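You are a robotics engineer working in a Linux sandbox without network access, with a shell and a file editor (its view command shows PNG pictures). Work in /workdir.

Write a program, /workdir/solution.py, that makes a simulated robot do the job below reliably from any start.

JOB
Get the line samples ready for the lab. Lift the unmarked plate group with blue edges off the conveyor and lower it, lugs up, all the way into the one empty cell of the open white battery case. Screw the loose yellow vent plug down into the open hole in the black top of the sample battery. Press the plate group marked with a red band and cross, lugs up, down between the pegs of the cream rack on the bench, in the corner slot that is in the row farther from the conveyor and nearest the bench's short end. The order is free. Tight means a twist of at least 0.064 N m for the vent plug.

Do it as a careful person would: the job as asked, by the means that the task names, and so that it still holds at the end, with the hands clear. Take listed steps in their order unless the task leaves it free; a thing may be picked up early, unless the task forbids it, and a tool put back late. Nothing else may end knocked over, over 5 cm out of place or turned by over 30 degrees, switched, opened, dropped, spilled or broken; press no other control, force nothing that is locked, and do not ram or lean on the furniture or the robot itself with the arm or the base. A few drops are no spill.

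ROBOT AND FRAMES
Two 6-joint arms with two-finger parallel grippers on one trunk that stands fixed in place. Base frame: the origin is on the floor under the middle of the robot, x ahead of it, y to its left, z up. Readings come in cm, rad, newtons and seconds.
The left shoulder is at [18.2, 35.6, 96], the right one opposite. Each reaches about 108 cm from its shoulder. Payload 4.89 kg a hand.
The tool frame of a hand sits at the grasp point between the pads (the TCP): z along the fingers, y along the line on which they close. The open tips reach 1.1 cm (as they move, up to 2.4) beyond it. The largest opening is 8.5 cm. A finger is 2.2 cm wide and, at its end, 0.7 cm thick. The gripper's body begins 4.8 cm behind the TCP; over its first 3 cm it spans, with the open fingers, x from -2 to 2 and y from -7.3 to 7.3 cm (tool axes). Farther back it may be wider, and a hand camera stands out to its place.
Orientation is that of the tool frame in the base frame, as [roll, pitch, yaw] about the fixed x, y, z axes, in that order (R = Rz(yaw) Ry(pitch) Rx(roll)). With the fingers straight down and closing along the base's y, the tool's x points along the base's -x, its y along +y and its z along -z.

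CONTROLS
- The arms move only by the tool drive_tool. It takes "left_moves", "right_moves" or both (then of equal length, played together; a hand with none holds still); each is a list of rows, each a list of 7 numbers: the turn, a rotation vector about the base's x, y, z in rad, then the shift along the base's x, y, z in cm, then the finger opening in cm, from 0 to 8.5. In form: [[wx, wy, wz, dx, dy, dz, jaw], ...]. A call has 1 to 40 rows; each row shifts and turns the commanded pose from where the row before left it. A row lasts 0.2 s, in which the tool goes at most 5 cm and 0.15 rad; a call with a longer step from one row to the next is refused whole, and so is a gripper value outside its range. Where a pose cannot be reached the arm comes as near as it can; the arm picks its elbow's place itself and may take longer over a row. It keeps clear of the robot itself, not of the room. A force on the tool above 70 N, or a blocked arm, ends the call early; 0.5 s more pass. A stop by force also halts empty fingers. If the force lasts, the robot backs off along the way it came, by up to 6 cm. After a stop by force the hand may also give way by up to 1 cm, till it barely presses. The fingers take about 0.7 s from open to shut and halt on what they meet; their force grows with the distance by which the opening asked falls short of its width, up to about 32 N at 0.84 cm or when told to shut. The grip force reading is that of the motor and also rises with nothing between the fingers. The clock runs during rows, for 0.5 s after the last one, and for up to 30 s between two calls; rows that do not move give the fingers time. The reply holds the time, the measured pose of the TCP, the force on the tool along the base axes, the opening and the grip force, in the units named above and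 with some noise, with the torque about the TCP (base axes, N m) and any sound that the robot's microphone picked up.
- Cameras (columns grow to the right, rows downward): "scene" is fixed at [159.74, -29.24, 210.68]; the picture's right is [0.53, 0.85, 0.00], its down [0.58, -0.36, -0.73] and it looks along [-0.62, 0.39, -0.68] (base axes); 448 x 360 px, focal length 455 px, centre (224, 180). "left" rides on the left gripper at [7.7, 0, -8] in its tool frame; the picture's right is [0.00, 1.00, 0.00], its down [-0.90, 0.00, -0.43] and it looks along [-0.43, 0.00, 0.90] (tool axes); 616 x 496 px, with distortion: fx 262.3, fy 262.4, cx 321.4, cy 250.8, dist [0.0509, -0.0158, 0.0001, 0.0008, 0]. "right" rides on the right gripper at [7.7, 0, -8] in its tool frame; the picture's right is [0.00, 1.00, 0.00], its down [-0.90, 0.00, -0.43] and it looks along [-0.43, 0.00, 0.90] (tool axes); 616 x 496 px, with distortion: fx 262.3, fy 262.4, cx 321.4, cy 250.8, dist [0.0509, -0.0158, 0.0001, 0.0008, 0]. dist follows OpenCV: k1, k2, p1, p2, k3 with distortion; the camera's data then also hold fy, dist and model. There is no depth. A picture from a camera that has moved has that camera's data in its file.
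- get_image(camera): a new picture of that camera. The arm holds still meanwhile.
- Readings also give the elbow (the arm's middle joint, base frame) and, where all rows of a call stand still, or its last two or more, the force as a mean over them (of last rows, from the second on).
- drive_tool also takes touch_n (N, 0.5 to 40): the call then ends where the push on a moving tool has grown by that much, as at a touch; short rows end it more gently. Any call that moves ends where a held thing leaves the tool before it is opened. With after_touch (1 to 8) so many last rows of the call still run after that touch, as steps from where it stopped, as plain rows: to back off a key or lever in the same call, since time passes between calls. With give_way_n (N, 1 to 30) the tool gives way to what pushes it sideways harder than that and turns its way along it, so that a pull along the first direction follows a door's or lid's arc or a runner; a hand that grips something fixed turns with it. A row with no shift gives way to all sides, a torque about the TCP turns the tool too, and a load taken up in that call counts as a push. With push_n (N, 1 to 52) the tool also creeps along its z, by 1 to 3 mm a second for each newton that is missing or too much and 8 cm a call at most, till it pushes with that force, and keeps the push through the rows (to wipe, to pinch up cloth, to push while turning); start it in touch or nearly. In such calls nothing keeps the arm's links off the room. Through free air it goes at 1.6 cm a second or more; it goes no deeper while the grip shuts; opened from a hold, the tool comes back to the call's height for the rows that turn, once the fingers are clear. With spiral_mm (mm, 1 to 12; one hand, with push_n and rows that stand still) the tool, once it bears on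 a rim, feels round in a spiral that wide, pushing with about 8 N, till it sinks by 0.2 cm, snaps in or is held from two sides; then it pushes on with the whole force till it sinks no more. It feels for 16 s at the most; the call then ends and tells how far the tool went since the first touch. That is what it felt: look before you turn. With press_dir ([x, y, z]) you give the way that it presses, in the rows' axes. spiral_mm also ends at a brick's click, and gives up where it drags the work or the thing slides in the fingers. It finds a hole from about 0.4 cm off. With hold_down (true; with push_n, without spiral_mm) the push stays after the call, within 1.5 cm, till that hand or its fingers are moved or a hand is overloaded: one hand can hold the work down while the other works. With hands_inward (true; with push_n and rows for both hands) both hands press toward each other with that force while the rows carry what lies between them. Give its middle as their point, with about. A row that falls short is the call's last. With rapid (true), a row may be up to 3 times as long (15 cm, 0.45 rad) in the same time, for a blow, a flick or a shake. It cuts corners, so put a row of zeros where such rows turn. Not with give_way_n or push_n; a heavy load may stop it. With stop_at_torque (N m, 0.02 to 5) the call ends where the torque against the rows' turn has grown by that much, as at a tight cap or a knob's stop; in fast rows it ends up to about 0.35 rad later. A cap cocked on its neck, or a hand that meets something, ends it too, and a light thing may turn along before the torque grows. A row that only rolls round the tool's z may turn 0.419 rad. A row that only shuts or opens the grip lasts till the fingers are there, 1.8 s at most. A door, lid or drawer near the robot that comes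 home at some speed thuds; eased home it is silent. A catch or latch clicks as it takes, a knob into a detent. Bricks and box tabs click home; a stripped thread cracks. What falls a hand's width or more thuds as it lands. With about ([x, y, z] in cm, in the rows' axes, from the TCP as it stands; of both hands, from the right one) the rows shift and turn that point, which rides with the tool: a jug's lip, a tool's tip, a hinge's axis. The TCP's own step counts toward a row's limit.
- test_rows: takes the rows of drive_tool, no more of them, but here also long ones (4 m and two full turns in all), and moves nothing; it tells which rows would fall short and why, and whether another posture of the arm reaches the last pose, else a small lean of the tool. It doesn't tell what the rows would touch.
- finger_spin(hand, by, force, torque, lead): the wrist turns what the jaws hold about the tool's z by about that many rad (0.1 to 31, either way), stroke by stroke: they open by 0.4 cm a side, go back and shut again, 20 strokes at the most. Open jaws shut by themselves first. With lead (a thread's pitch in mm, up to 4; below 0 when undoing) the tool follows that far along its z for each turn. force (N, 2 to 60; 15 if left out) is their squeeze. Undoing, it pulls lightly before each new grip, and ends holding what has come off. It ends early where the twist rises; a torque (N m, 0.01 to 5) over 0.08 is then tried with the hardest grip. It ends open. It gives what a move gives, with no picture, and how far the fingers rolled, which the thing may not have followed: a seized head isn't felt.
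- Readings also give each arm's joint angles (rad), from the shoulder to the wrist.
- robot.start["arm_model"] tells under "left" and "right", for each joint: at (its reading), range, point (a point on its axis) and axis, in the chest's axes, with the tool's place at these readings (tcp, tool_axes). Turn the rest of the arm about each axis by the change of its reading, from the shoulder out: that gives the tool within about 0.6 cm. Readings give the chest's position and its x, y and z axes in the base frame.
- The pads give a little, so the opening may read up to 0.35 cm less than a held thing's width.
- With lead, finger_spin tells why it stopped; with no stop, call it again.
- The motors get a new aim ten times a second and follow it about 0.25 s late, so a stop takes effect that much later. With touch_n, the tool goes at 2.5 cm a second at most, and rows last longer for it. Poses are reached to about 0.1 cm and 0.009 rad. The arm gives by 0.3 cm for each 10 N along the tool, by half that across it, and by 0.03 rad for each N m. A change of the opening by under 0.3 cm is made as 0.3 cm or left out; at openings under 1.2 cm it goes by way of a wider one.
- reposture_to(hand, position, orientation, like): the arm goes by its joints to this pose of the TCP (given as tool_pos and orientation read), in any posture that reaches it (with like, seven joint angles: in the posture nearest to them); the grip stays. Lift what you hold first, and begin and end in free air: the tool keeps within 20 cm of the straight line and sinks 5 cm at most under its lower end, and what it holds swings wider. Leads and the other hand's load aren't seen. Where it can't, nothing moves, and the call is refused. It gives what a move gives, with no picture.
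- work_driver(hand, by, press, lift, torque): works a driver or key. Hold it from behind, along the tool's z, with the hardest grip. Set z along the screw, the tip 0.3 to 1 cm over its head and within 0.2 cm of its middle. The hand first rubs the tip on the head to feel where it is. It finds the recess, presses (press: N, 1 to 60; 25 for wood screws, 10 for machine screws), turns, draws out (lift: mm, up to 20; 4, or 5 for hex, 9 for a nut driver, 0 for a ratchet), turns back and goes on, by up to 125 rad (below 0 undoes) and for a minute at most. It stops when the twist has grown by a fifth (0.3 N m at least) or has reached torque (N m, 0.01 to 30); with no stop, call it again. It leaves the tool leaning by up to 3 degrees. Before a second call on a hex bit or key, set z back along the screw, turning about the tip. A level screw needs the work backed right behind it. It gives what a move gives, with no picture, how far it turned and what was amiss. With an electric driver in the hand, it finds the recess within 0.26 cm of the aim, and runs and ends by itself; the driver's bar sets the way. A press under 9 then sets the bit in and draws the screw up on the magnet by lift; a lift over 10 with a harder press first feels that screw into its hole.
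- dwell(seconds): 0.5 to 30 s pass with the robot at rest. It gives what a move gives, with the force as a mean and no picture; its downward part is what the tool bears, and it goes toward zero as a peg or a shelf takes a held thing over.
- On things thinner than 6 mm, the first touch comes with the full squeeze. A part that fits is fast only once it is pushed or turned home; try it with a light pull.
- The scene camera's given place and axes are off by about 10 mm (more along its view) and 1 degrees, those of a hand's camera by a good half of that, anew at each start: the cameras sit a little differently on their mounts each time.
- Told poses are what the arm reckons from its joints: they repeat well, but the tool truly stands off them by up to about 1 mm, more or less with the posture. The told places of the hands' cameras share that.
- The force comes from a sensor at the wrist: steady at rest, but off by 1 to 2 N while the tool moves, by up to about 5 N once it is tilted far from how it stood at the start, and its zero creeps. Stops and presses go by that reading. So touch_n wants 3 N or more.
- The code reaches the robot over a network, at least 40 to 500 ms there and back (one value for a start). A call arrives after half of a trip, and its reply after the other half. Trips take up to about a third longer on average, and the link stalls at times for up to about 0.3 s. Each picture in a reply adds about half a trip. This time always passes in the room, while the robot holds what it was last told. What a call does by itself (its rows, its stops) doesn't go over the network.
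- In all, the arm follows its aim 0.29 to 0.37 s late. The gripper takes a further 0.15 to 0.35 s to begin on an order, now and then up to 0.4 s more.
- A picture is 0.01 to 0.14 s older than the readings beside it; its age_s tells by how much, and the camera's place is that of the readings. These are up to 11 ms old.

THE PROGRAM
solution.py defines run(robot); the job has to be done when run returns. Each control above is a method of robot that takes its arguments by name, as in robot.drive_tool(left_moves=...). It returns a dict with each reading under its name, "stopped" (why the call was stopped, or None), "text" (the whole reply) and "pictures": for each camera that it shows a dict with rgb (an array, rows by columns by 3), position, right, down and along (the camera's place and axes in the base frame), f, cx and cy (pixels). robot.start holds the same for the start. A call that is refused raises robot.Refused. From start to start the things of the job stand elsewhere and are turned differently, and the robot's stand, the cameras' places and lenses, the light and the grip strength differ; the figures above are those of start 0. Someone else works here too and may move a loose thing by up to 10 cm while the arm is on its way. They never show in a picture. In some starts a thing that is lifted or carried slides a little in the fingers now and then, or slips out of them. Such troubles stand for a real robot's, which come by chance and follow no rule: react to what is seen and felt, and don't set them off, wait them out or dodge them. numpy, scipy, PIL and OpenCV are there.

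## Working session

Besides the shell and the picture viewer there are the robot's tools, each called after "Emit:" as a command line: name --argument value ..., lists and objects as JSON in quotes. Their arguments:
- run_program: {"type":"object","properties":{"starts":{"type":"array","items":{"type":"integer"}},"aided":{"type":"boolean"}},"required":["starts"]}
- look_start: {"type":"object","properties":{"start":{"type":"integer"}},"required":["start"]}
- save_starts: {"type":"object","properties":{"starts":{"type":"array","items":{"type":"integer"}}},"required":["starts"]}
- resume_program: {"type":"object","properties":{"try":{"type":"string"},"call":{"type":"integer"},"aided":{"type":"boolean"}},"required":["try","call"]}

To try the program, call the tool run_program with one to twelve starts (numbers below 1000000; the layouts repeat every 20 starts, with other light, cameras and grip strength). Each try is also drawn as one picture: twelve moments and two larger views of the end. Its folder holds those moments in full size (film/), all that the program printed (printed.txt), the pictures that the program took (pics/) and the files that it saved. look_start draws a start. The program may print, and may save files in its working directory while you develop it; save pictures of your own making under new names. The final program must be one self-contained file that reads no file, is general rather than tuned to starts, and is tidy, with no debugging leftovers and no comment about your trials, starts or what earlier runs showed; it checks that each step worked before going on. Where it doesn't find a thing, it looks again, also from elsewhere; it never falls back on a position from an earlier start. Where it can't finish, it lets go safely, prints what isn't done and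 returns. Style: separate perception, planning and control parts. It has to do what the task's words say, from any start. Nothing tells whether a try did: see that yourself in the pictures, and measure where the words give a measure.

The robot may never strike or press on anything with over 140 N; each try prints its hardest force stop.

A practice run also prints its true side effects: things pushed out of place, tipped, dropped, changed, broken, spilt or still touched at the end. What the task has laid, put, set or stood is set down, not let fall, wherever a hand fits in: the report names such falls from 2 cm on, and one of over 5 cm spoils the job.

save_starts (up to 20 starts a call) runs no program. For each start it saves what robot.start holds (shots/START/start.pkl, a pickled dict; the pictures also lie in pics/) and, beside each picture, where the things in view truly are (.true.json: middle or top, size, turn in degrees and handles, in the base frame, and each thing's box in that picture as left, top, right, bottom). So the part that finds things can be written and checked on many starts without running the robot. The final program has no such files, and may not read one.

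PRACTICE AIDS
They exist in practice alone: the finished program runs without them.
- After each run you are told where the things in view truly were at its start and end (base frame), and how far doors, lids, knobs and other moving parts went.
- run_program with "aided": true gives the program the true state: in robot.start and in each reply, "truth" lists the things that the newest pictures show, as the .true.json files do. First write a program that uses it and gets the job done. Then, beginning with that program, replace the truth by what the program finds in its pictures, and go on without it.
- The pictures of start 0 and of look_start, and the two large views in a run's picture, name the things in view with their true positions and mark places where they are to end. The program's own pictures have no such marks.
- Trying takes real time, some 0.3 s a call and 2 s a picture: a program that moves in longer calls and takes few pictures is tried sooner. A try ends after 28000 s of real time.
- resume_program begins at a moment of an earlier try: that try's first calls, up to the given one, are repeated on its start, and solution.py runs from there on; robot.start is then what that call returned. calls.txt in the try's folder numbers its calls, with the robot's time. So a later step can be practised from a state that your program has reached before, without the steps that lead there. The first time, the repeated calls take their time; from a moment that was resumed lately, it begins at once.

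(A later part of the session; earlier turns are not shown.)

```bash
cd /workdir && cat dev/s2c_things.py dev/s3_plan.py
```

```text
# ======================================================================================================
# Perception: the things of the job
# ======================================================================================================

CELL_X = (np.arange(CELLS) - (CELLS - 1) / 2) * PITCH
VENT_Y = 2.27
SLOTS = [(x, y) for x in (-10.25, 10.25) for y in (-11.25, -3.75, 3.75, 11.25)]
END, SIDE = np.eye(3)[:2]


def pegs_of(slot):
    """The pegs round a slot of the rack, as (x, y, length, width)."""
    x, y = slot
    return [(x + a, y + b, 1.4, 0.6) for a in (-3.5, 3.5) for b in (-2.45, 2.45)] + [(x + a, y, 0.6, 2.2) for a in (-6.5, 6.5)]


def upright(first, second):
    return first[2] == second[2] == 0


def upper(first, second):
    return first[2] + second[2] > 0


def upper_without(face):
    return lambda first, second: upper(first, second) and not (first + second) @ face


def rim_edges(normal, offsets, half):
    """The tops of thin white walls: lines when seen from above, steps at their far side when seen at a slant."""
    out, up = cosd(30) * normal, sind(30) * UP
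    walls = [(x * normal + CASE[2] * UP - half, x * normal + CASE[2] * UP + half) for x in offsets]
    return [edges('light', [(a, b, normal, out + up, out - up) for a, b in walls], line_width=0.9),
            edges('light', [(a + 0.14 * k * normal, b + 0.14 * k * normal, -k * normal - UP, UP, k * out + up)
                            for a, b in walls for k in (-1, 1)])]


PEGS = [peg for slot in SLOTS for peg in pegs_of(slot)]
SEPARATORS = mirrored([((5.85, 1.55, 0.5), (5.85, 1.55, 13), -END - SIDE, END, SIDE),
                       ((5.85, 1.55, 0.5), (5.85, 1.55, 13), -END - SIDE, 0.7 * (END + SIDE), END),
                       ((5.5, 1.6, 0.5), (5.5, 1.6, 12), END - SIDE, END, -SIDE),
                       ((5.9, 0, 0.4), (5.9, 1.5, 0.4), UP, END, -UP),
                       ((5.8, 0, 13.6), (5.8, 1.5, 13.6), -UP, END, UP),
                       ((0, 1.5, 13.6), (3.4, 1.5, 13.6), -UP - SIDE, UP, SIDE),
                       ((0, 1.5, 13.6), (3.4, 1.5, 13.6), -UP - SIDE, SIDE, UP),
                       ((0, 1.8, 12.8), (5.2, 1.8, 12.8), UP - SIDE, SIDE, -SIDE)])
SEAMS = [((5.85 * x, y, 1), (5.85 * x, y, 12.8), SIDE, x * END, -x * END) for x in (-1, 1) for y in 0.68 * np.arange(-2, 3)]
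PLATES = box_outline((-5.35, -1.9, 0), (5.35, 1.9, 12.3), lambda a, b: (a[1] or b[1]) and not upper(a, b))
CROSSES = mirrored([((-4, 1.85, 1.95), (4, 1.85, 10.05), UP, SIDE, -SIDE)])
BLUE_GROUP_MODEL = [edges('violet', SEPARATORS, 0.4), edges('violet', SEAMS, 1.0, 0.34)]
RED_GROUP_MODEL = [edges('violet', SEPARATORS, 0.8), edges('dark', PLATES, 0.8), edges('red', CROSSES, 1.0, 0.9),
                   edges('red', painted(rectangle(2.5, 3.5, GROUP[2])), 0.2)]
CASE_MODEL = rim_edges(END, np.r_[CELL_X - PITCH / 2, CELL_X[-1] + PITCH / 2] * 1.005, 6.1 * SIDE)
CASE_MODEL += rim_edges(SIDE, (-6.3, 6.3), 13.5 * END)
RACK_MODEL = [edges('dark', [side for x, y, a, b in pegs_of(slot) for side in box_outline(
    (x - a / 2, y - b / 2, RACK_PLATE + 0.2), (x + a / 2, y + b / 2, RACK_PLATE + 3.6), upright)], 1.6) for slot in SLOTS]
PLUG_MODEL = [edges('yellow', cylinder_outline(0, 0, PLUG_RADIUS, PLUG_HEIGHT - 0.15))]
BATTERY_MODEL = [edges('dark', box_outline((-14.1, -6.8, 15.6), (14.1, 6.8, 17.3), upper_without(face)), 1.0) for face in (END, SIDE)]
BATTERY_MODEL += [edges('yellow', [s for x in CELL_X for s in cylinder_outline(x, VENT_Y, PLUG_RADIUS, PLUG_HEIGHT, BATTERY[2])])]


def search_red_group(ground, level):
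    band = [(0, 0, 2.3, 3.2, 1.0), (-3, 0, 2, 3, -0.5), (3, 0, 2, 3, -0.5)]
    body = [(-3, 0, 3, 3, 0.5), (3, 0, 3, 3, 0.5), (0, -3.2, 10, 1.5, -0.5), (0, 3.2, 10, 1.5, -0.5)]
    top = level + GROUP[2]
    return ground.search([(ground.evidence('red', top), band), (ground.evidence('violet', top), body)], range(0, 180, 10))


def search_blue_group(ground, level):
    body = [(0, 0, 11.5, 3, 1.0), (0, -3.2, 11, 2, -0.4), (0, 3.2, 11, 2, -0.4), (-8, 0, 3, 3, -0.2), (8, 0, 3, 3, -0.2)]
    top = level + GROUP[2]
    return ground.search([(ground.evidence('violet', top - 0.3), body), (ground.evidence('red', top), [(0, 0, 3, 3, -2.0)])],
                         range(0, 180, 10), count=4)


def search_case(ground, level):
    lines = [(x, 0, 0.5, 12.5, 0.1) for x in np.r_[CELL_X - PITCH / 2, CELL_X[-1] + PITCH / 2]]
    lines += [(0, y, 27, 0.5, 0.2) for y in (-6.3, 6.3)] + [(0, y, 27, 0.6, -0.2) for y in (-7.1, -5.5, 5.5, 7.1)]
    lines += [(x, 0, 0.6, 13, -0.15) for x in (-14.4, 14.4)]
    return ground.search([(ground.evidence('light lines', level + CASE[2]), lines)], range(0, 180, 3))


def search_rack(ground, level):
    pegs = [(x, y, a + 0.3, b + 0.3, 1 / len(PEGS)) for x, y, a, b in PEGS] + [(0, 0, *RACK[:2], -1.0)]
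    return ground.search([(ground.evidence('dark spots', level + 1.5, level + 3), pegs)], range(0, 180, 3))


def search_plug(ground, level):
    disc = [(0, 0, 2, 2, 1.0)] + [(x, y, 1.5, 1.5, -0.25) for x, y in ((3, 0), (-3, 0), (0, 3), (0, -3))]
    return ground.search([(ground.evidence('yellow', level + PLUG_HEIGHT / 2), disc)], [0])


def search_battery(ground, level):
    row = [(x, VENT_Y, 2, 2, 0.2) for x in CELL_X]
    lid = [(0, -2.5, 19, 5, 0.4), (0, 5.2, 26, 2, 0.2), (-13, 0, 1.6, 5, 0.2), (13, 0, 1.6, 5, 0.2),
           (0, 8.5, 26, 2, -0.2), (0, -8.5, 26, 2, -0.2), (-16, 0, 3, 12, -0.2), (16, 0, 3, 12, -0.2)]
    top = level + BATTERY[2]
    return ground.search([(ground.evidence('yellow', top + 1.0), row), (ground.evidence('black', top), lid)], range(0, 360, 4))


@dataclass(frozen=True, eq=False)
class Kind:
    """What is known about a thing before it is seen."""
    name: str
    size: tuple
    level: float            # the height that it stands at unless it has been carried
    search: object
    model: list
    least_score: float
    least_part: float = 0.0
    turn_span: float = 6.0
    lean_span: float = 0.0

    @property
    def least_samples(self):
        """With fewer visible edge points than this, a picture says nothing about the thing."""
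        return 6 * max(self.size) ** 0.7

    def fit(self, views, box, screens, span=1.3):
        lean, rise = (0, 0) if box.foot[2] == self.level else (self.lean_span, 1)
        spans = np.array([1.3, 1.3, rise, lean, lean, self.turn_span]) * span / 1.3
        return fit_edges(views, self.model, box.foot, box.axes, spans, screens)

    def convincing(self, fit, leniency=1.0):
        return fit.samples >= 20 and fit.score >= self.least_score and fit.weakest * leniency >= self.least_part

    def refit(self, views, box, screens):
        """The thing's exact place if it still stands at about `box`, else None."""
        fit = self.fit(views, box, screens)
        return fit.box(self.size) if self.convincing(fit, 2.5) and np.linalg.norm(fit.point - box.foot) < 1.8 else None

    def best(self, rated_fits):
        found = [(strength * (fit.score + fit.weakest), fit) for strength, fit in rated_fits if self.convincing(fit)]
        return max(found, key=lambda pair: pair[0])[1].box(self.size) if found else None

    def find(self, views, screens):
        """The thing's place anywhere on its usual level, or None."""
        return self.best((strength, self.fit(views, Box(at_height(point, self.level), heading, self.size), screens))
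                         for strength, point, heading in self.search(Ground(views), self.level))

    def find_fallen(self, views, screens, ground, highest):
        """The place of a thing that may have landed on top of something, or lean; or None."""
        places = sorted(((strength, Box(at_height(point, level), heading, self.size))
                         for level in np.arange(BENCH_Z - 0.1, highest + 1.5, 1.5)
                         for strength, point, heading in self.search(ground, level)), key=lambda place: -place[0])
        leans = {(self.lean_span * a, self.lean_span * b) for a in (-2, 0, 2) for b in (-2, 0, 2)}
        return self.best((1.0, self.fit(views, Box.of(*nudged(box.foot, box.axes, np.r_[0, 0, 0, lean, 0]), self.size), screens))
                         for _, box in places[:4] for lean in leans)


WITH_LUGS = GROUP + LUG_HEIGHT * UP
RED_GROUP = Kind('red-marked plate group', WITH_LUGS, BENCH_Z, search_red_group, RED_GROUP_MODEL, 0.45, lean_span=7)
BLUE_GROUP = Kind('blue-edged plate group', WITH_LUGS, BELT_Z, search_blue_group, BLUE_GROUP_MODEL, 0.55, lean_span=7)
OPEN_CASE = Kind('open case', CASE, BENCH_Z, search_case, CASE_MODEL, 0.52)
PEG_RACK = Kind('rack', RACK, BENCH_Z, search_rack, RACK_MODEL, 0.36, 0.17)
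LOOSE_PLUG = Kind('loose vent plug', (2.7, 2.7, PLUG_HEIGHT), BENCH_Z, search_plug, PLUG_MODEL, 0.68, turn_span=0)
SAMPLE_BATTERY = Kind('sample battery', BATTERY + 2.3 * UP, BENCH_Z, search_battery, BATTERY_MODEL, 0.35, 0.2)


@dataclass
class Hold:
    """How a thing sits in a hand: its foot and axes in the tool frame."""
    point: np.ndarray
    axes: np.ndarray

    @classmethod
    def of(cls, point, axes, tcp, tool_axes):
        return cls((point - tcp) @ tool_axes, tool_axes.T @ axes)

    def seen_from(self, tcp, tool_axes):
        return tcp + tool_axes @ self.point, tool_axes @ self.axes

    def pose_for(self, hand, box):
        """The tool pose at which the thing stands upright as `box`."""
        axes = turn(box.heading) @ self.axes.T
        return unwound(hand, Pose.of(box.foot - axes @ self.point, axes, 0.0))


def cell_texture(views, case, x):
    """How strongly the top of a cell is striped by plates."""
    points = np.array([[case.point(x + a, y, 13.6) for a in np.arange(-1.5, 1.5, 0.1)] for y in np.arange(-3, 3.1, 0.5)])
    stripes = []
    for view in views:
        sight = view.place - points
        at_rim = (points + sight * (CASE[2] - 13.6) / sight[..., 2:] - case.foot) @ turn(case.heading)
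        pixels = view.project(points)
        seen = view.sees(pixels) & (np.abs(at_rim[..., :2] - [x, 0]) < [1.8, 5.8]).all(-1) & (np.linalg.norm(sight, axis=-1) < 40)
        light = sample(view.layer('light'), pixels)
        stripes += list(np.abs(light[:, :-6] + light[:, 6:] - 2 * light[:, 3:-3])[seen[:, :-6] & seen[:, 6:]])
    return np.mean(stripes) if len(stripes) > 30 else np.inf


def empty_cells(views, case):
    """The places along the case of the cells that show no plates."""
    texture = np.array([cell_texture(views, case, x) for x in CELL_X])
    if not np.isfinite(texture).all():
        raise Trouble('the pictures do not show all cells of the case')
    return list(CELL_X[texture < 0.3 * np.median(texture)])


def open_vents(views, battery):
    """The places along the battery of the vents that show dark, and from no side a yellow plug."""
    def most(layer, x):
        pixels = [view.project(battery.point(x, VENT_Y, BATTERY[2] + 1.2)) for view in views]
        return max(sample(view.layer(layer), pixel) * view.sees(pixel) for view, pixel in zip(views, pixels))

    return [x for x in CELL_X if most('black', x) > 0.4 > most('yellow', x)]


def rack_slot(rack, conveyor):
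    """The corner slot in the row farther from the conveyor, at the end of the bench where the robot stands."""
    x = max((-10.25, 10.25), key=lambda x: abs((rack.point(x) - conveyor.foot) @ direction(conveyor.heading)))
    y = min((-11.25, 11.25), key=lambda y: np.linalg.norm(rack.point(x, y)[:2]))
    return Box(rack.point(x, y, RACK_PLATE), rack.heading, WITH_LUGS)


# ======================================================================================================
# Planning: reach and clearance
# ======================================================================================================

ARM_BASE = np.array([6.0, -42.0, 96.0])      # of the right arm; the left arm is its mirror image
UPPER_ARM, FOREARM, WRIST_OFFSET, WRIST_LINK, TOOL_LENGTH = 42.5, 39.2, 13.4, 10.0, 24.2
JOINT_LOW = np.array([-2.967, -1.658, 0.035, -1.152, -2.967, -3.054])
JOINT_HIGH = np.array([2.967, 1.955, 2.862, 4.765, 2.967, 3.054])
CAMERA_PLACE = np.array([7.7, 0.0, -8.0])
VIA_HEIGHTS, VIA_DISTANCES = (115, 119, 123, 127, 132), (0, 4, 12, 28)


def tip_reach(gap):
    """How far the finger tips reach beyond the TCP at this opening."""
    return np.sqrt(5.75 ** 2 - (gap / 2 - 0.55) ** 2) - 3.3


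def hand_spheres(gap, tips=True):
    """The hand as rows (x, y, z, radius) in the tool frame."""
    e, y = tip_reach(gap), gap / 2
    side = [(x, y + 0.7, e - 3.0, 0.7) for x in (-0.5, 0.5)] + [(x, y + 1.2, e - 4.3, 0.8) for x in (-1.2, 1.2)]
    side += [(0, y + 2.1, e - 4.7, 1.3), (0, 4.2 + y / 2, -4.8, 1.0), (0, 5.9 + y / 8, -7.2, 1.1), (0, 2.5, -8.5, 2.3)]
    side += [(-4.4, 1.15, z, 1.35) for z in (-9.2, -11.0)] + [(2.2, 1.5, -9.5, 1.6)]
    if tips:
        side += [(x, y + out, e - back, out) for x in (-0.7, 0.7) for out, back in ((0.45, 0.45), (0.6, 1.6))]
    middle = [(0, 0, -7.0, 2.2), (0, 0, -12.5, 4.3), (0, 0, -16.0, 4.2), (0, 0, -20.0, 4.3), (0, 0, -24.2, 4.3),
              (0, 0, -28.0, 4.3), (8.3, 0, -9.5, 2.0), (5.5, 0, -11.3, 1.0)]
    return np.array(side + [(x, -y, z, r) for x, y, z, r in side] + middle)


@dataclass
class Posture:
    slack: np.ndarray       # how much farther the arm could stretch; below zero where it cannot take the pose
    roll: np.ndarray        # the last joint, in rad
    links: np.ndarray       # the arm as spheres, one set for each pose


def posture(hand, points, axes):
    """Solves the arm, elbow up, for many tool poses at once."""
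    mirror = np.array([1.0, -1.0 if hand == 'left' else 1.0, 1.0])
    axes = axes * mirror[:, None] * mirror
    wrist = points * mirror - ARM_BASE - TOOL_LENGTH * axes[:, :, 2]
    pan = np.arctan2(wrist[:, 1], wrist[:, 0]) - np.arcsin(
        WRIST_OFFSET / np.maximum(np.hypot(wrist[:, 0], wrist[:, 1]), WRIST_OFFSET))
    plane = Rotation.from_rotvec(pan[:, None] * UP).as_matrix()
    out, side = plane[:, :, 0], plane[:, :, 1]
    q = plane.transpose(0, 2, 1) @ axes
    swing = np.arctan2(-q[:, 0, 2], -q[:, 2, 2])
    r = (wrist * out).sum(1) - WRIST_LINK * np.cos(swing)
    z = wrist[:, 2] + WRIST_LINK * np.sin(swing)
    span = np.hypot(r, z)
    bend = np.arccos(np.clip((span ** 2 - UPPER_ARM ** 2 - FOREARM ** 2) / (2 * UPPER_ARM * FOREARM), -1, 1))
    lift = np.arctan2(r, z) - np.arctan2(FOREARM * np.sin(bend), UPPER_ARM + FOREARM * np.cos(bend))
    roll = np.arctan2(q[:, 1, 0], q[:, 1, 1])
    joints = np.stack([pan, lift, np.maximum(bend, 0.1), lift + bend - swing, np.arccos(q[:, 1, 2]), roll], 1)
    usable = ((joints > JOINT_LOW + 0.05) & (joints < JOINT_HIGH - 0.05)).all(1) & (np.abs(q[:, 1, 2]) < 0.95)
    elbow = UPPER_ARM * (np.sin(lift)[:, None] * out + np.cos(lift)[:, None] * UP)
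    end = r[:, None] * out + z[:, None] * UP
    links = []
    for a, b, radius, count in ((13.8 * side, elbow + 13.8 * side, 5.2, 10), (elbow + 2 * side, elbow + 15 * side, 5.7, 4),
                                (elbow + 0.7 * side, end + 0.7 * side, 4.0, 12), (end - 3 * side, end + 13 * side, 4.2, 6),
                                (1.38 * (end + WRIST_OFFSET * side) - 0.38 * wrist, wrist, 4.2, 6)):
        centres = (a[:, None] + np.linspace(0, 1, count)[:, None] * (b - a)[:, None] + ARM_BASE) * mirror
        links.append(np.concatenate([centres, np.full((len(a), count, 1), radius)], 2))
    return Posture(np.where(usable, UPPER_ARM + FOREARM - span, -99.0), roll, np.concatenate(links, 1))


def stacked(poses):
    angles = [[pose.heading, 180 - pose.tilt] for pose in poses]
    return np.array([pose.point for pose in poses]), Rotation.from_euler('ZY', angles, degrees=True).as_matrix()


def body(hand, poses, spheres):
    """Slack of the arm, and the spheres of arm and hand, at each of the poses."""
    points, axes = stacked(poses)
    arm = posture(hand, points, axes)
    placed = np.repeat(spheres[None], len(poses), 0)
    placed[:, :, :3] = points[:, None] + spheres[:, :3] @ axes.transpose(0, 2, 1)
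    return arm, np.concatenate([arm.links, placed], 1)


def gaps(hand, poses, spheres, obstacles):
    """The arm's posture at each of the poses, and its clearance there from each of the obstacles."""
    arm, parts = body(hand, poses, spheres)
    rows = parts.reshape(-1, 4)
    each = [(obstacle.distance(rows[:, :3]) - rows[:, 3]).reshape(len(poses), -1).min(1) for obstacle in obstacles]
    return arm, np.array(each + [np.full(len(poses), 99.0)])


def room(hand, poses, spheres, obstacles):
    arm, each = gaps(hand, poses, spheres, obstacles)
    return arm, each.min(0)


def assess(hand, poses, spheres, obstacles):
    """The least slack of the arm and the least clearance from the obstacles along a path."""
    arm, clearance = room(hand, poses, spheres, obstacles)
    return arm.slack.min() if np.all(np.abs(np.diff(arm.roll)) < 2.0) else -99.0, clearance.min()


def between(start, goal, step=2.0, angle=6.0):
    """Poses along a straight move, without its start."""
    count = int(max(1, np.ceil(np.linalg.norm(goal.point - start.point) / step),
                    np.ceil(np.hypot(goal.heading - start.heading, goal.tilt - start.tilt) / angle)))
    return [Pose(start.point + t * (goal.point - start.point), start.heading + t * (goal.heading - start.heading),
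                 start.tilt + t * (goal.tilt - start.tilt)) for t in np.arange(1, count + 1) / count]


def along(waypoints, step=2.0, angle=6.0):
    return [pose for a, b in zip(waypoints, waypoints[1:]) for pose in between(a, b, step, angle)]


def arm_base(hand):
    return ARM_BASE * [1, -1 if hand == 'left' else 1, 1]


def unwound(hand, pose):
    """The same pose, with its heading counted so that the wrist need not turn through its stop."""
    out = pose.point - arm_base(hand)
    ahead = bearing(out) + (1 if hand == 'left' else -1) * np.degrees(np.arctan2(WRIST_OFFSET, np.hypot(*out[:2])))
    return replace(pose, heading=ahead + wrap(pose.heading - ahead))


@dataclass
class Spheres:
    """An obstacle made of rows (x, y, z, radius)."""
    rows: np.ndarray

    def distance(self, points):
        return (cdist(points, self.rows[:, :3]) - self.rows[:, 3]).min(1)


def route(hand, start, goal, spheres, obstacles, keep_low=False, margin=2.5):
    """The shortest free way to the goal, through higher and nearer places. Kept low, it goes round things if it can."""
    ends = stacked([start, goal])[0]
    at_ends = gaps(hand, [start, goal], spheres, obstacles)[1] - 0.2

    def free(poses):
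        arm, each = gaps(hand, poses, spheres, obstacles)
        needed = (at_ends[:, None] + 0.2 * (cdist(stacked(poses)[0], ends) - 10).clip(0)).min(2).clip(None, margin)
        return (arm.slack > 0.1) & (each >= needed).all(0), arm.roll

    @cache
    def passable(a, b):
        good, roll = free(between(nodes[a], nodes[b]))
        return good.all() and np.all(np.abs(np.diff(roll)) < 2.0)

    points = [at_height(end - inward * direction(bearing(end - arm_base(hand))), max(height, end[2]))
              for end, height, inward in itertools.product(ends, VIA_HEIGHTS, VIA_DISTANCES)]
    if keep_low:
        points += [at_height(end + away * direction(heading), ends[:, 2].max())
                   for end, away, heading in itertools.product(ends, (9, 18), range(0, 360, 45))]
    vias = [replace(way, point=point) for point in points for way in (start, goal)]
    nodes = [start, goal, *itertools.compress(vias, free(vias)[0])]
    states = [[*node.point * [1, 1, 3 if keep_low else 1], 0.1 * node.heading, 0.1 * node.tilt] for node in nodes]
    costs = cdist(states, states) + 3.0
    while True:
        before, path = dijkstra(costs, indices=0, return_predecessors=True)[1], [1]
        while path[0] > 0:
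            path.insert(0, before[path[0]])
        if path[0] < 0:
            raise Trouble(f'no free way for the {hand} hand')
        blocked = next((leg for leg in zip(path, path[1:]) if not passable(*leg)), None)
        if blocked is None:
            return [nodes[k] for k in path[1:]]
        costs[blocked] = np.inf


def viewpoint(hand, target, heading, tilt, distance, spheres, obstacles, screens):
    """A pose near the one asked for from which the hand's camera sees the target beyond the fingers."""
    ray = np.array([-sind(13), 0.0, cosd(13)])
    screens = [screen for screen in screens if screen.distance(target) > 1.5]
    options = itertools.product(range(-10, 65, 5), (0, 15, -15, 30, -30, 50, -50, 75, -75), (0, 4, 8, 14, 22))
    for lean, swing, back in sorted(options, key=lambda o: abs(o[0]) + 0.7 * abs(o[1]) + 2 * o[2]):
        pose = Pose(target, heading + swing, tilt + lean)
        sight = target - np.linspace(4, distance + back, 12)[:, None] * (pose.axes @ ray)
        if all(screen.distance(sight).min() > 1.2 for screen in screens):
            pose = unwound(hand, replace(pose, point=sight[-1] - pose.axes @ CAMERA_PLACE))
            slack, clearance = assess(hand, [pose], spheres, obstacles)
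            if slack > 2 and clearance > 3.5:
                return pose
    raise Trouble(f'the {hand} hand finds no place to look from')
```

```bash
cd /workdir && cat dev/s3b_grips.py dev/s4_ctrl.py dev/s5a_place.py
```

```text
# ======================================================================================================
# Planning: grips
# ======================================================================================================

WIDE, PLUG_OPEN, LUG_OPEN = 7.0, 3.7, 3.0    # finger openings round a group, the plug and a lug
LUG_DEPTH = 1.1
DRAG_WAY = 5.5                               # so far a group can be drawn toward the edge of the belt and still stand


@dataclass
class FaceGrip:
    """A grip on the faces of a plate group. The TCP is `ahead` of its middle and `depth` below the top of its plates."""
    tilt: float
    ahead: float
    depth: float

    def pose(self, hand, group):
        up = group.axes[:, 2]
        pitch = np.degrees(np.arctan2(up @ direction(group.heading), up[2]))
        return unwound(hand, Pose(group.point(self.ahead, 0, GROUP[2] - self.depth), group.heading, self.tilt - pitch))

    @property
    def hold(self):
        return Hold.of(np.zeros(3), np.eye(3), np.array([self.ahead, 0, GROUP[2] - self.depth]), Pose(UP, 0, self.tilt).axes)

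    @property
    def spheres(self):
        """The hand and the group in it, which may slide down a little."""
        points = np.array([(x, 0, z) for x in (-4.3, -1.4, 1.4, 4.3) for z in (1.2, 3.5, 6, 8.5, 11, 13.2)])
        return np.vstack([hand_spheres(GROUP[1]), np.c_[self.hold.point + points @ self.hold.axes.T, np.full(len(points), 2.6)]])


# These grips keep the palm and the knuckles off the lugs. Those for the belt leave the far lug free for the other hand.
BENCH_GRIPS = [FaceGrip(side * tilt, side * ahead, depth) for side in (1, -1) for tilt, ahead, depth in (
    (20, 0.3, 2.3), (15, 0.0, 2.3), (8, 0.0, 2.3), (20, -0.3, 1.3), (15, -0.2, 1.3), (35, -0.3, 0.5))]
BELT_GRIPS = [FaceGrip(50 + k, -1.1 - 0.05 * k, 0.6 - 0.03 * k) for k in range(6)]


def both_ways(box):
    return [box, box.facing(box.heading + 180)]


def plan_bench_grip(hand, group, slot, obstacles):
    """A grip with which the group can be both lifted and lowered into the slot: (group, grip, slot), facing the hand's way."""
    options = []
    for grip, source, target in itertools.product(BENCH_GRIPS, both_ways(group), both_ways(slot)):
        poses = [grip.pose(hand, box).shifted(z * UP) for box, top in ((source, 8), (target, 10)) for z in range(0, top + 1, 2)]
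        arm, clearance = room(hand, poses, hand_spheres(WIDE), obstacles)
        if arm.slack.min() > 0.5 and clearance.min() > 0.3:
            merit = 10 * min(clearance.min(), 1.2) + 2 * min(arm.slack.min(), 3) + 2 * grip.depth - 2 * (grip.tilt < 0)
            options.append((merit - 0.02 * abs(poses[0].heading - poses[-1].heading), source, grip, target))
    if not options:
        raise Trouble('no grip reaches both the group and its slot')
    return max(options, key=lambda option: option[0])[1:]


def plan_belt_grip(hand, group, conveyor, obstacles):
    """A grip for the group as (group, grip), or None. The closing fingers may turn it back in line with the prongs."""
    skew = np.clip(wrap(conveyor.heading - group.heading, 180), -10, 10)
    for way, share, grip in itertools.product(both_ways(group), (0, 0.5, 1), BELT_GRIPS):
        source = way.facing(way.heading + share * skew)
        slack, clearance = assess(hand, [grip.pose(hand, source)], hand_spheres(WIDE), obstacles)
        if slack > 0.4 and clearance > 0.8:
            return source, grip
    return None


def plan_drag(hand, group, conveyor, obstacles):
    """For a group beyond reach: the poses of a grip at its near end that draw it nearer along the prongs."""
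    outward = direction(conveyor.heading)
    way, options = DRAG_WAY + (group.foot - conveyor.foot) @ outward, []
    for tilt, short, skew in itertools.product(range(40, 59, 2), (5.5, 5.9, 6.3), (0, -4, 4)):
        grip = unwound(hand, Pose(group.point(-short, 0, GROUP[2] - 0.9), conveyor.heading + skew, tilt))
        path = [Pose(grip.point + 0.8 * UP * (0 < d < way) - d * outward, grip.heading, tilt - 2 * d) for d in np.linspace(0, way, 9)]
        slack, clearance = assess(hand, path, hand_spheres(WIDE), obstacles)
        options.append((min(slack, 0.6) + min(slack, clearance - 0.5, 0.6) - 0.3 * short - 0.04 * abs(skew), slack, clearance, path))
    _, slack, clearance, path = max(options, key=lambda option: option[0])
    if way < 1 or slack < 0 or clearance < 0.3:
        raise Trouble('no grip reaches the group')
    return path


def plan_lift(hand, grip, height):
    """The steepest way up; an arm at full stretch has to come nearer as it rises."""
    path, way = [], 0.0
    for rise in np.linspace(0, height, int(height / 2) + 2)[1:]:
        poses = [grip.shifted(rise * UP - (way + more) * direction(grip.heading)) for more in np.arange(0, 12, 0.25)]
        steps = np.argmax(room(hand, poses, hand_spheres(WIDE), [])[0].slack > min(0.2 + 0.1 * rise, 1.0))
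        path.append(poses[steps])
        way += 0.25 * steps
    return path


def lug_pose(lug_top, heading, tilt, depth, gap=LUG_WIDTH):
    """The pose at which the lowest corners of the finger tips are `depth` below the top of a lug."""
    tips = Pose(lug_top + (1.1 * sind(tilt) - depth) * UP + sind(tilt) * direction(heading), heading, tilt)
    return tips.drawn_back(tip_reach(gap))


def plan_lug_grip(hand, group, seat_z, obstacles):
    """Heading and tilt for the second hand, which takes the group by the lug that is farther from the first."""
    lug = group.point(LUG_X, 0, WITH_LUGS[2])
    for tilt, side in itertools.product(range(0, 45, 5), (90, -90)):
        grip = unwound(hand, lug_pose(lug, group.heading + side, tilt, 1.0))
        poses = [grip.shifted(3 * UP).drawn_back(3), grip.shifted(3 * UP), grip]
        seated = grip.shifted((seat_z - group.foot[2]) * UP)
        slack, clearance = assess(hand, poses, hand_spheres(LUG_OPEN), obstacles)
        if min(slack, assess(hand, [seated], hand_spheres(LUG_OPEN), [])[0]) > 1.0 and clearance > 0.3:
            return grip.heading, tilt
    raise Trouble('the second hand cannot reach the lug')


def plug_pose(foot, heading, tilt):
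    """The pose at which the finger tips end just above the foot of a vent plug."""
    reach = tip_reach(2 * PLUG_RADIUS)
    point = foot + (reach * cosd(tilt) + 1.1 * sind(tilt) + 0.2) * UP - max(0, reach * sind(tilt) - 0.6) * direction(heading)
    return Pose(point, heading, tilt)


def battery_parts(battery, open_vent=None):
    """The battery as obstacles: its box, its plugs and its terminals."""
    parts = [Box(battery.foot, battery.heading, BATTERY - 0.3 * UP)]
    parts += [Box(battery.point(x, VENT_Y, BATTERY[2]), 0, LOOSE_PLUG.size, PLUG_RADIUS) for x in CELL_X if x != open_vent]
    return parts + [Box(battery.point(x, -4.3, BATTERY[2]), 0, (2.4, 2.4, 2.3), 1.2) for x in (-11.5, 11.5)]


@dataclass
class PlugPlan:
    tilt: float
    pick_heading: float
    first: float            # each stroke turns the hand from this heading ...
    last: float             # ... clockwise to this one


def plan_plug(hand, plug, battery, vent, obstacles):
    """The least tilt that lets the hand both pick the plug up and turn it in its hole."""
    hole = battery.point(vent, VENT_Y, BATTERY[2])
    lid = battery_parts(battery, vent)
    options = []
    for tilt in range(0, 50, 5):
        headings = bearing(hole - arm_base(hand)) + np.arange(-75, 76, 5)
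        arm, clearance = room(hand, [plug_pose(hole + z * UP, h, tilt) for z in (0, 2.5) for h in headings],
                              hand_spheres(PLUG_OPEN), lid + obstacles)
        free = ((arm.slack > 0.5) & (clearance > 0.1)).reshape(2, -1).all(0)
        stroke = max((list(h for h, _ in run) for ok, run in itertools.groupby(zip(headings, free), lambda p: p[1]) if ok),
                     key=len, default=[0])
        headings = bearing(plug.foot - arm_base(hand)) + np.arange(-150, 151, 10)
        arm, clearance = room(hand, [plug_pose(plug.foot + z * UP, h, tilt) for z in range(0, 22, 3) for h in headings],
                              hand_spheres(PLUG_OPEN + 1), obstacles + [battery])
        clearance = np.where(arm.slack > 0.5, clearance, -9).reshape(-1, len(headings)).min(0)
        best = (np.minimum(clearance, 3) - 0.005 * np.abs(headings - stroke[-1])).argmax()
        middle, half = np.mean(stroke), min(35, np.ptp(stroke) / 2)
        if half >= 10 and clearance[best] > 0.4:
            merit = min(half, 25) + 10 * min(clearance[best], 1.2) - 0.3 * tilt
            options.append((merit, PlugPlan(tilt, headings[best], middle + half, middle - half)))
    if not options:
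        raise Trouble('no grip reaches both the plug and its hole')
    return max(options, key=lambda option: option[0])[1]


def furniture(rack, conveyor):
    """The bench, the conveyor with its prongs and machine, and the post between the two."""
    boxes = [Box(np.array([110.0, 0.0, 0.0]), 0, (160, 240, BENCH_Z - 0.5))]
    if conveyor:
        boxes += [Box(conveyor.point(0, 0, -10), conveyor.heading, (28, 300, 11.5)),
                  Box(conveyor.point(3, 54), conveyor.heading, (24, 60, 35)),
                  Box(conveyor.point(-25, 40, -10), conveyor.heading, (20, 40, 19))]
    if conveyor and rack:
        boxes.append(Box(rack.foot + turn(conveyor.heading) @ [25, 5, 0], conveyor.heading, (8, 8, 120)))
    return boxes


# ======================================================================================================
# Control
# ======================================================================================================

class Arm:
    """One arm. The robot takes steps, not places, so each move starts from the measured pose."""

    def __init__(self, robot, hand, readings):
        self.robot, self.hand, self.readings = robot, hand, readings
        self.jaw = 8.5

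    def reading(self, name):
        return np.array(self.readings[f'{self.hand}_{name}'], float)

    @property
    def frame(self):
        return self.reading('tool_pos'), Rotation.from_euler('xyz', self.reading('orientation')).as_matrix()

    @property
    def pose(self):
        return unwound(self.hand, Pose.of(*self.frame, 0.0))

    @property
    def gap(self):
        return float(self.reading('finger_gap'))

    def holds(self, width):
        return self.jaw < width - 0.3 and -0.45 < self.gap - width < 0.3

    def call(self, control, **arguments):
        try:
            self.readings.update(getattr(self.robot, control)(**arguments))
        except self.robot.Refused as refusal:
            raise Trouble(f'the robot refused a move: {refusal}') from refusal

    def drive(self, turns, shifts, **options):
        """Plays rows; returns whether an asked-for touch ended them."""
        rows = np.c_[turns, shifts, np.full(len(shifts), self.jaw)]
        for first in range(0, len(rows), 40):
            self.call('drive_tool', **{f'{self.hand}_moves': rows[first:first + 40].tolist()}, **options)
            stopped = self.readings['stopped']
            if stopped and 'touch_n' in options and 'as was asked' in stopped:
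                return True
            if stopped and 'spiral_mm' not in options:
                raise Trouble(f'the {self.hand} hand {stopped}')
        return False

    def follow(self, points, axes, **options):
        turns = Rotation.from_matrix(axes[1:] @ axes[:-1].transpose(0, 2, 1)).as_rotvec()
        return self.drive(turns, np.diff(points, axis=0), **options)

    def move(self, waypoints, step=4.5, **options):
        points, axes = stacked([self.pose, *along([self.pose, *waypoints], step, min(7.0, 2 * step + 1))])
        axes[0] = self.frame[1]
        return self.follow(points, axes, **options)

    def reach(self, waypoints, step=4.5, tolerance=0.1):
        """Moves through free air and makes sure of the end."""
        def miss():
            return np.linalg.norm(self.pose.point - waypoints[-1].point)

        self.move(waypoints, step)
        if tolerance < miss() < 1.5:
            self.move(waypoints[-1:], step)
        if miss() > max(tolerance, 0.4):
            raise Trouble(f'the {self.hand} hand fell {miss():.1f} cm short of its aim')

    def shift(self, vector, step=1.0, **options):
        count = int(np.linalg.norm(vector) / step) + 1
        return self.drive(np.zeros((count, 3)), np.tile(vector / count, (count, 1)), **options)

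    def meets(self, vector, force, step=0.3):
        """Feels its way along the vector; returns whether something stops it, twice at the same place."""
        end, line, left = self.frame[0] + vector, vector / np.linalg.norm(vector), np.inf
        while self.shift(vector, step, touch_n=force):
            before, left = left, (end - self.frame[0]) @ line
            if before - left < 0.15 or left < 0.05:
                return True
            vector = left * line
        return False

    def grip(self, jaw):
        self.jaw = jaw
        self.drive(np.zeros((4, 3)), np.zeros((4, 3)))

    def feel(self):
        """The force and the torque at rest."""
        self.call('dwell', seconds=0.6)
        return np.array([self.reading('contact_force'), self.reading('ft_torque')])


# ======================================================================================================
# The workplace: what has been seen, and how the hands get about in it
# ======================================================================================================

PARKED = {'left': Pose(np.array([38.0, 55.0, 130.0]), 0, 0), 'right': Pose(np.array([38.0, -40.0, 130.0]), 0, 0)}
SURVEY = {  # x, y, z, heading, tilt: views of the hand's side of the room that overlap and differ in direction
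    'right': [(50, -20, 136, 0, 0), (48, -8, 130, 75, -15), (66, -6, 126, 45, 0),
              (80, -30, 128, 0, 15), (70, -36, 130, -60, 10), (52, -16, 127, -115, -10)],
    'left': [(52, 26, 134, 0, 0), (50, 14, 128, -115, -15), (64, 20, 126, -55, -10),
             (66, 24, 126, 70, -5), (76, 32, 125, 35, 25), (80, 46, 124, 0, 25)]}
IN_SIGHT = {'right': [SAMPLE_BATTERY, OPEN_CASE, RED_GROUP, PEG_RACK, LOOSE_PLUG], 'left': [OPEN_CASE, BLUE_GROUP]}
CARRIED = (RED_GROUP, BLUE_GROUP, LOOSE_PLUG)
CLOSE_LOOKS = {  # the height looked at, the distance, the tilt, and the headings from the arm's own direction
    RED_GROUP: (10, 23, 10, (65, 0)), BLUE_GROUP: (9, 23, 35, (8, 33)), OPEN_CASE: (16, 24, 0, (-20, 45)),
    PEG_RACK: (2, 27, 0, (-30, 40)), LOOSE_PLUG: (1, 24, 5, (-30, 30)), SAMPLE_BATTERY: (18, 23, 0, (-40, 40))}


def other(hand):
    return 'left' if hand == 'right' else 'right'


class Workplace:
    def __init__(self, robot):
        readings = dict(robot.start)
        self.robot = robot
        self.arms = {hand: Arm(robot, hand, readings) for hand in PARKED}
        self.cameras = {hand: Camera() for hand in PARKED}
        self.shapes = {hand: hand_spheres(8.5) for hand in PARKED}
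        self.surveys = {hand: 0 for hand in PARKED}
        self.places = {}
        self.conveyor = None

    def screens(self, *without):
        return [box for kind, box in self.places.items() if kind not in (PEG_RACK, LOOSE_PLUG, *without)]

    def obstacles(self, hand, *without):
        things = [part for kind, box in self.places.items() if kind not in without
                  for part in (battery_parts(box) if kind is SAMPLE_BATTERY else [box])]
        second = body(other(hand), [self.arms[other(hand)].pose], self.shapes[other(hand)])[1][0]
        return furniture(self.places.get(PEG_RACK), self.conveyor) + things + [Spheres(second)]

    def go(self, hand, goal, step=4.5, tolerance=1.0, load=None):
        arm = self.arms[hand]
        way = route(hand, arm.pose, unwound(hand, goal), self.shapes[hand], self.obstacles(hand, load), load is not None)
        for via in way[:-1]:
            arm.reach([via], step, 1.5)
        arm.reach(way[-1:], step, tolerance)

    def open(self, hand, jaw):
        """Sets the opening of an empty hand for its next move."""
        self.arms[hand].jaw = jaw
        self.shapes[hand] = hand_spheres(jaw)

    def park(self, hand):
        if np.linalg.norm(self.arms[hand].pose.point - PARKED[hand].point) > 2:
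            self.go(hand, PARKED[hand])

    def picture(self, hand):
        view = View(self.robot.get_image(camera=hand)['pictures'][hand], self.arms[hand].gap)
        view.mount(self.cameras[hand].error)
        return view

    def survey(self, hand, kinds):
        """Looks over the hand's side of the room, each time from other places; returns the pictures."""
        self.park(other(hand))
        self.open(hand, 8.5)
        again, views = self.surveys[hand], []
        self.surveys[hand] += 1
        for *point, heading, tilt in SURVEY[hand]:
            shift = min(again, 1) * (2 * UP + 5 * direction(180 + 35 * (again % 5 - 2)))
            with suppress(Trouble):
                self.go(hand, Pose(np.array(point) + shift, heading + 5 * ((again + 2) % 5 - 2), tilt))
                views.append(self.picture(hand))
        if not again:
            self.cameras[hand].calibrate(views)
        for kind in kinds:
            self.note(kind, kind.find(views, self.screens(kind)))
        return views

    def note(self, kind, box):
        """Keeps the place of a thing; without a place, forgets it."""
        if box is None:
            self.places.pop(kind, None)
            return
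        if kind is not SAMPLE_BATTERY:
            box = min(both_ways(box), key=lambda way: abs(wrap(way.heading - bearing(box.foot))))
        self.places[kind] = box
        if kind is BLUE_GROUP and self.conveyor is None:
            self.conveyor = box

    def look(self, hand, target, distance, tilt, headings, screens):
        views = []
        for heading in headings:
            self.go(hand, viewpoint(hand, target, bearing(target - arm_base(hand)) + heading, tilt, distance,
                                    self.shapes[hand], self.obstacles(hand), screens))
            views.append(self.picture(hand))
        return views

    def locate(self, hand, kind, spot=lambda box: box.foot):
        """The exact place of a thing and close pictures of it. What has gone from its place is searched for anew."""
        height, distance, tilt, headings = CLOSE_LOOKS[kind]
        self.park(other(hand))
        for attempt in range(4):
            screens = self.screens(kind)
            if kind not in self.places:
                views = self.survey(hand, [kind])
                if kind not in self.places and kind in CARRIED:
                    self.note(kind, kind.find_fallen(views, screens, Ground(views), BENCH_Z + BATTERY[2]))
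            if box := self.places.get(kind):
                views = self.look(hand, at_height(spot(box), box.foot[2] + height), distance, tilt,
                                  np.add(headings, 6 * attempt * (-1) ** attempt), screens)
                box = kind.refit(views, box, screens)
                self.note(kind, box or kind.find(views, screens))
                if box:
                    return self.places[kind], views
        raise Trouble(f'the {kind.name} was not found')

    def trace(self, hand, kind, foot):
        """Looks for a thing that has fallen from `foot`. Until it is found, the hands keep out of where it may be."""
        self.park(other(hand))
        self.places[kind] = Box(at_height(foot, BENCH_Z), 0, (32, 32, foot[2] + kind.size[2] - BENCH_Z), 16)
        screens, views = self.screens(kind), []
        for heading in (0, 50, -50, 100, -100):
            with suppress(Trouble):
                views += self.look(hand, at_height(foot, (foot[2] + BENCH_Z + kind.size[2]) / 2), 27, 5, [heading], [])
        self.note(kind, kind.find_fallen(views, screens, Ground(views, foot[:2] - 26, foot[:2] + 26), foot[2]))

    def confirm(self, kind, views, screens=()):
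        """Makes sure by a last look, as far as it shows, that a thing still stands where it was found."""
        box = self.places[kind]
        fit = kind.fit(views, box, [*self.screens(kind), *screens], 0.7)
        if fit.samples < kind.least_samples:
            return box
        if fit.score < 0.8 * kind.least_score or np.linalg.norm(fit.point - box.foot) > 0.8:
            raise Trouble(f'the {kind.name} does not show where it stood')
        return fit.box(kind.size)
```

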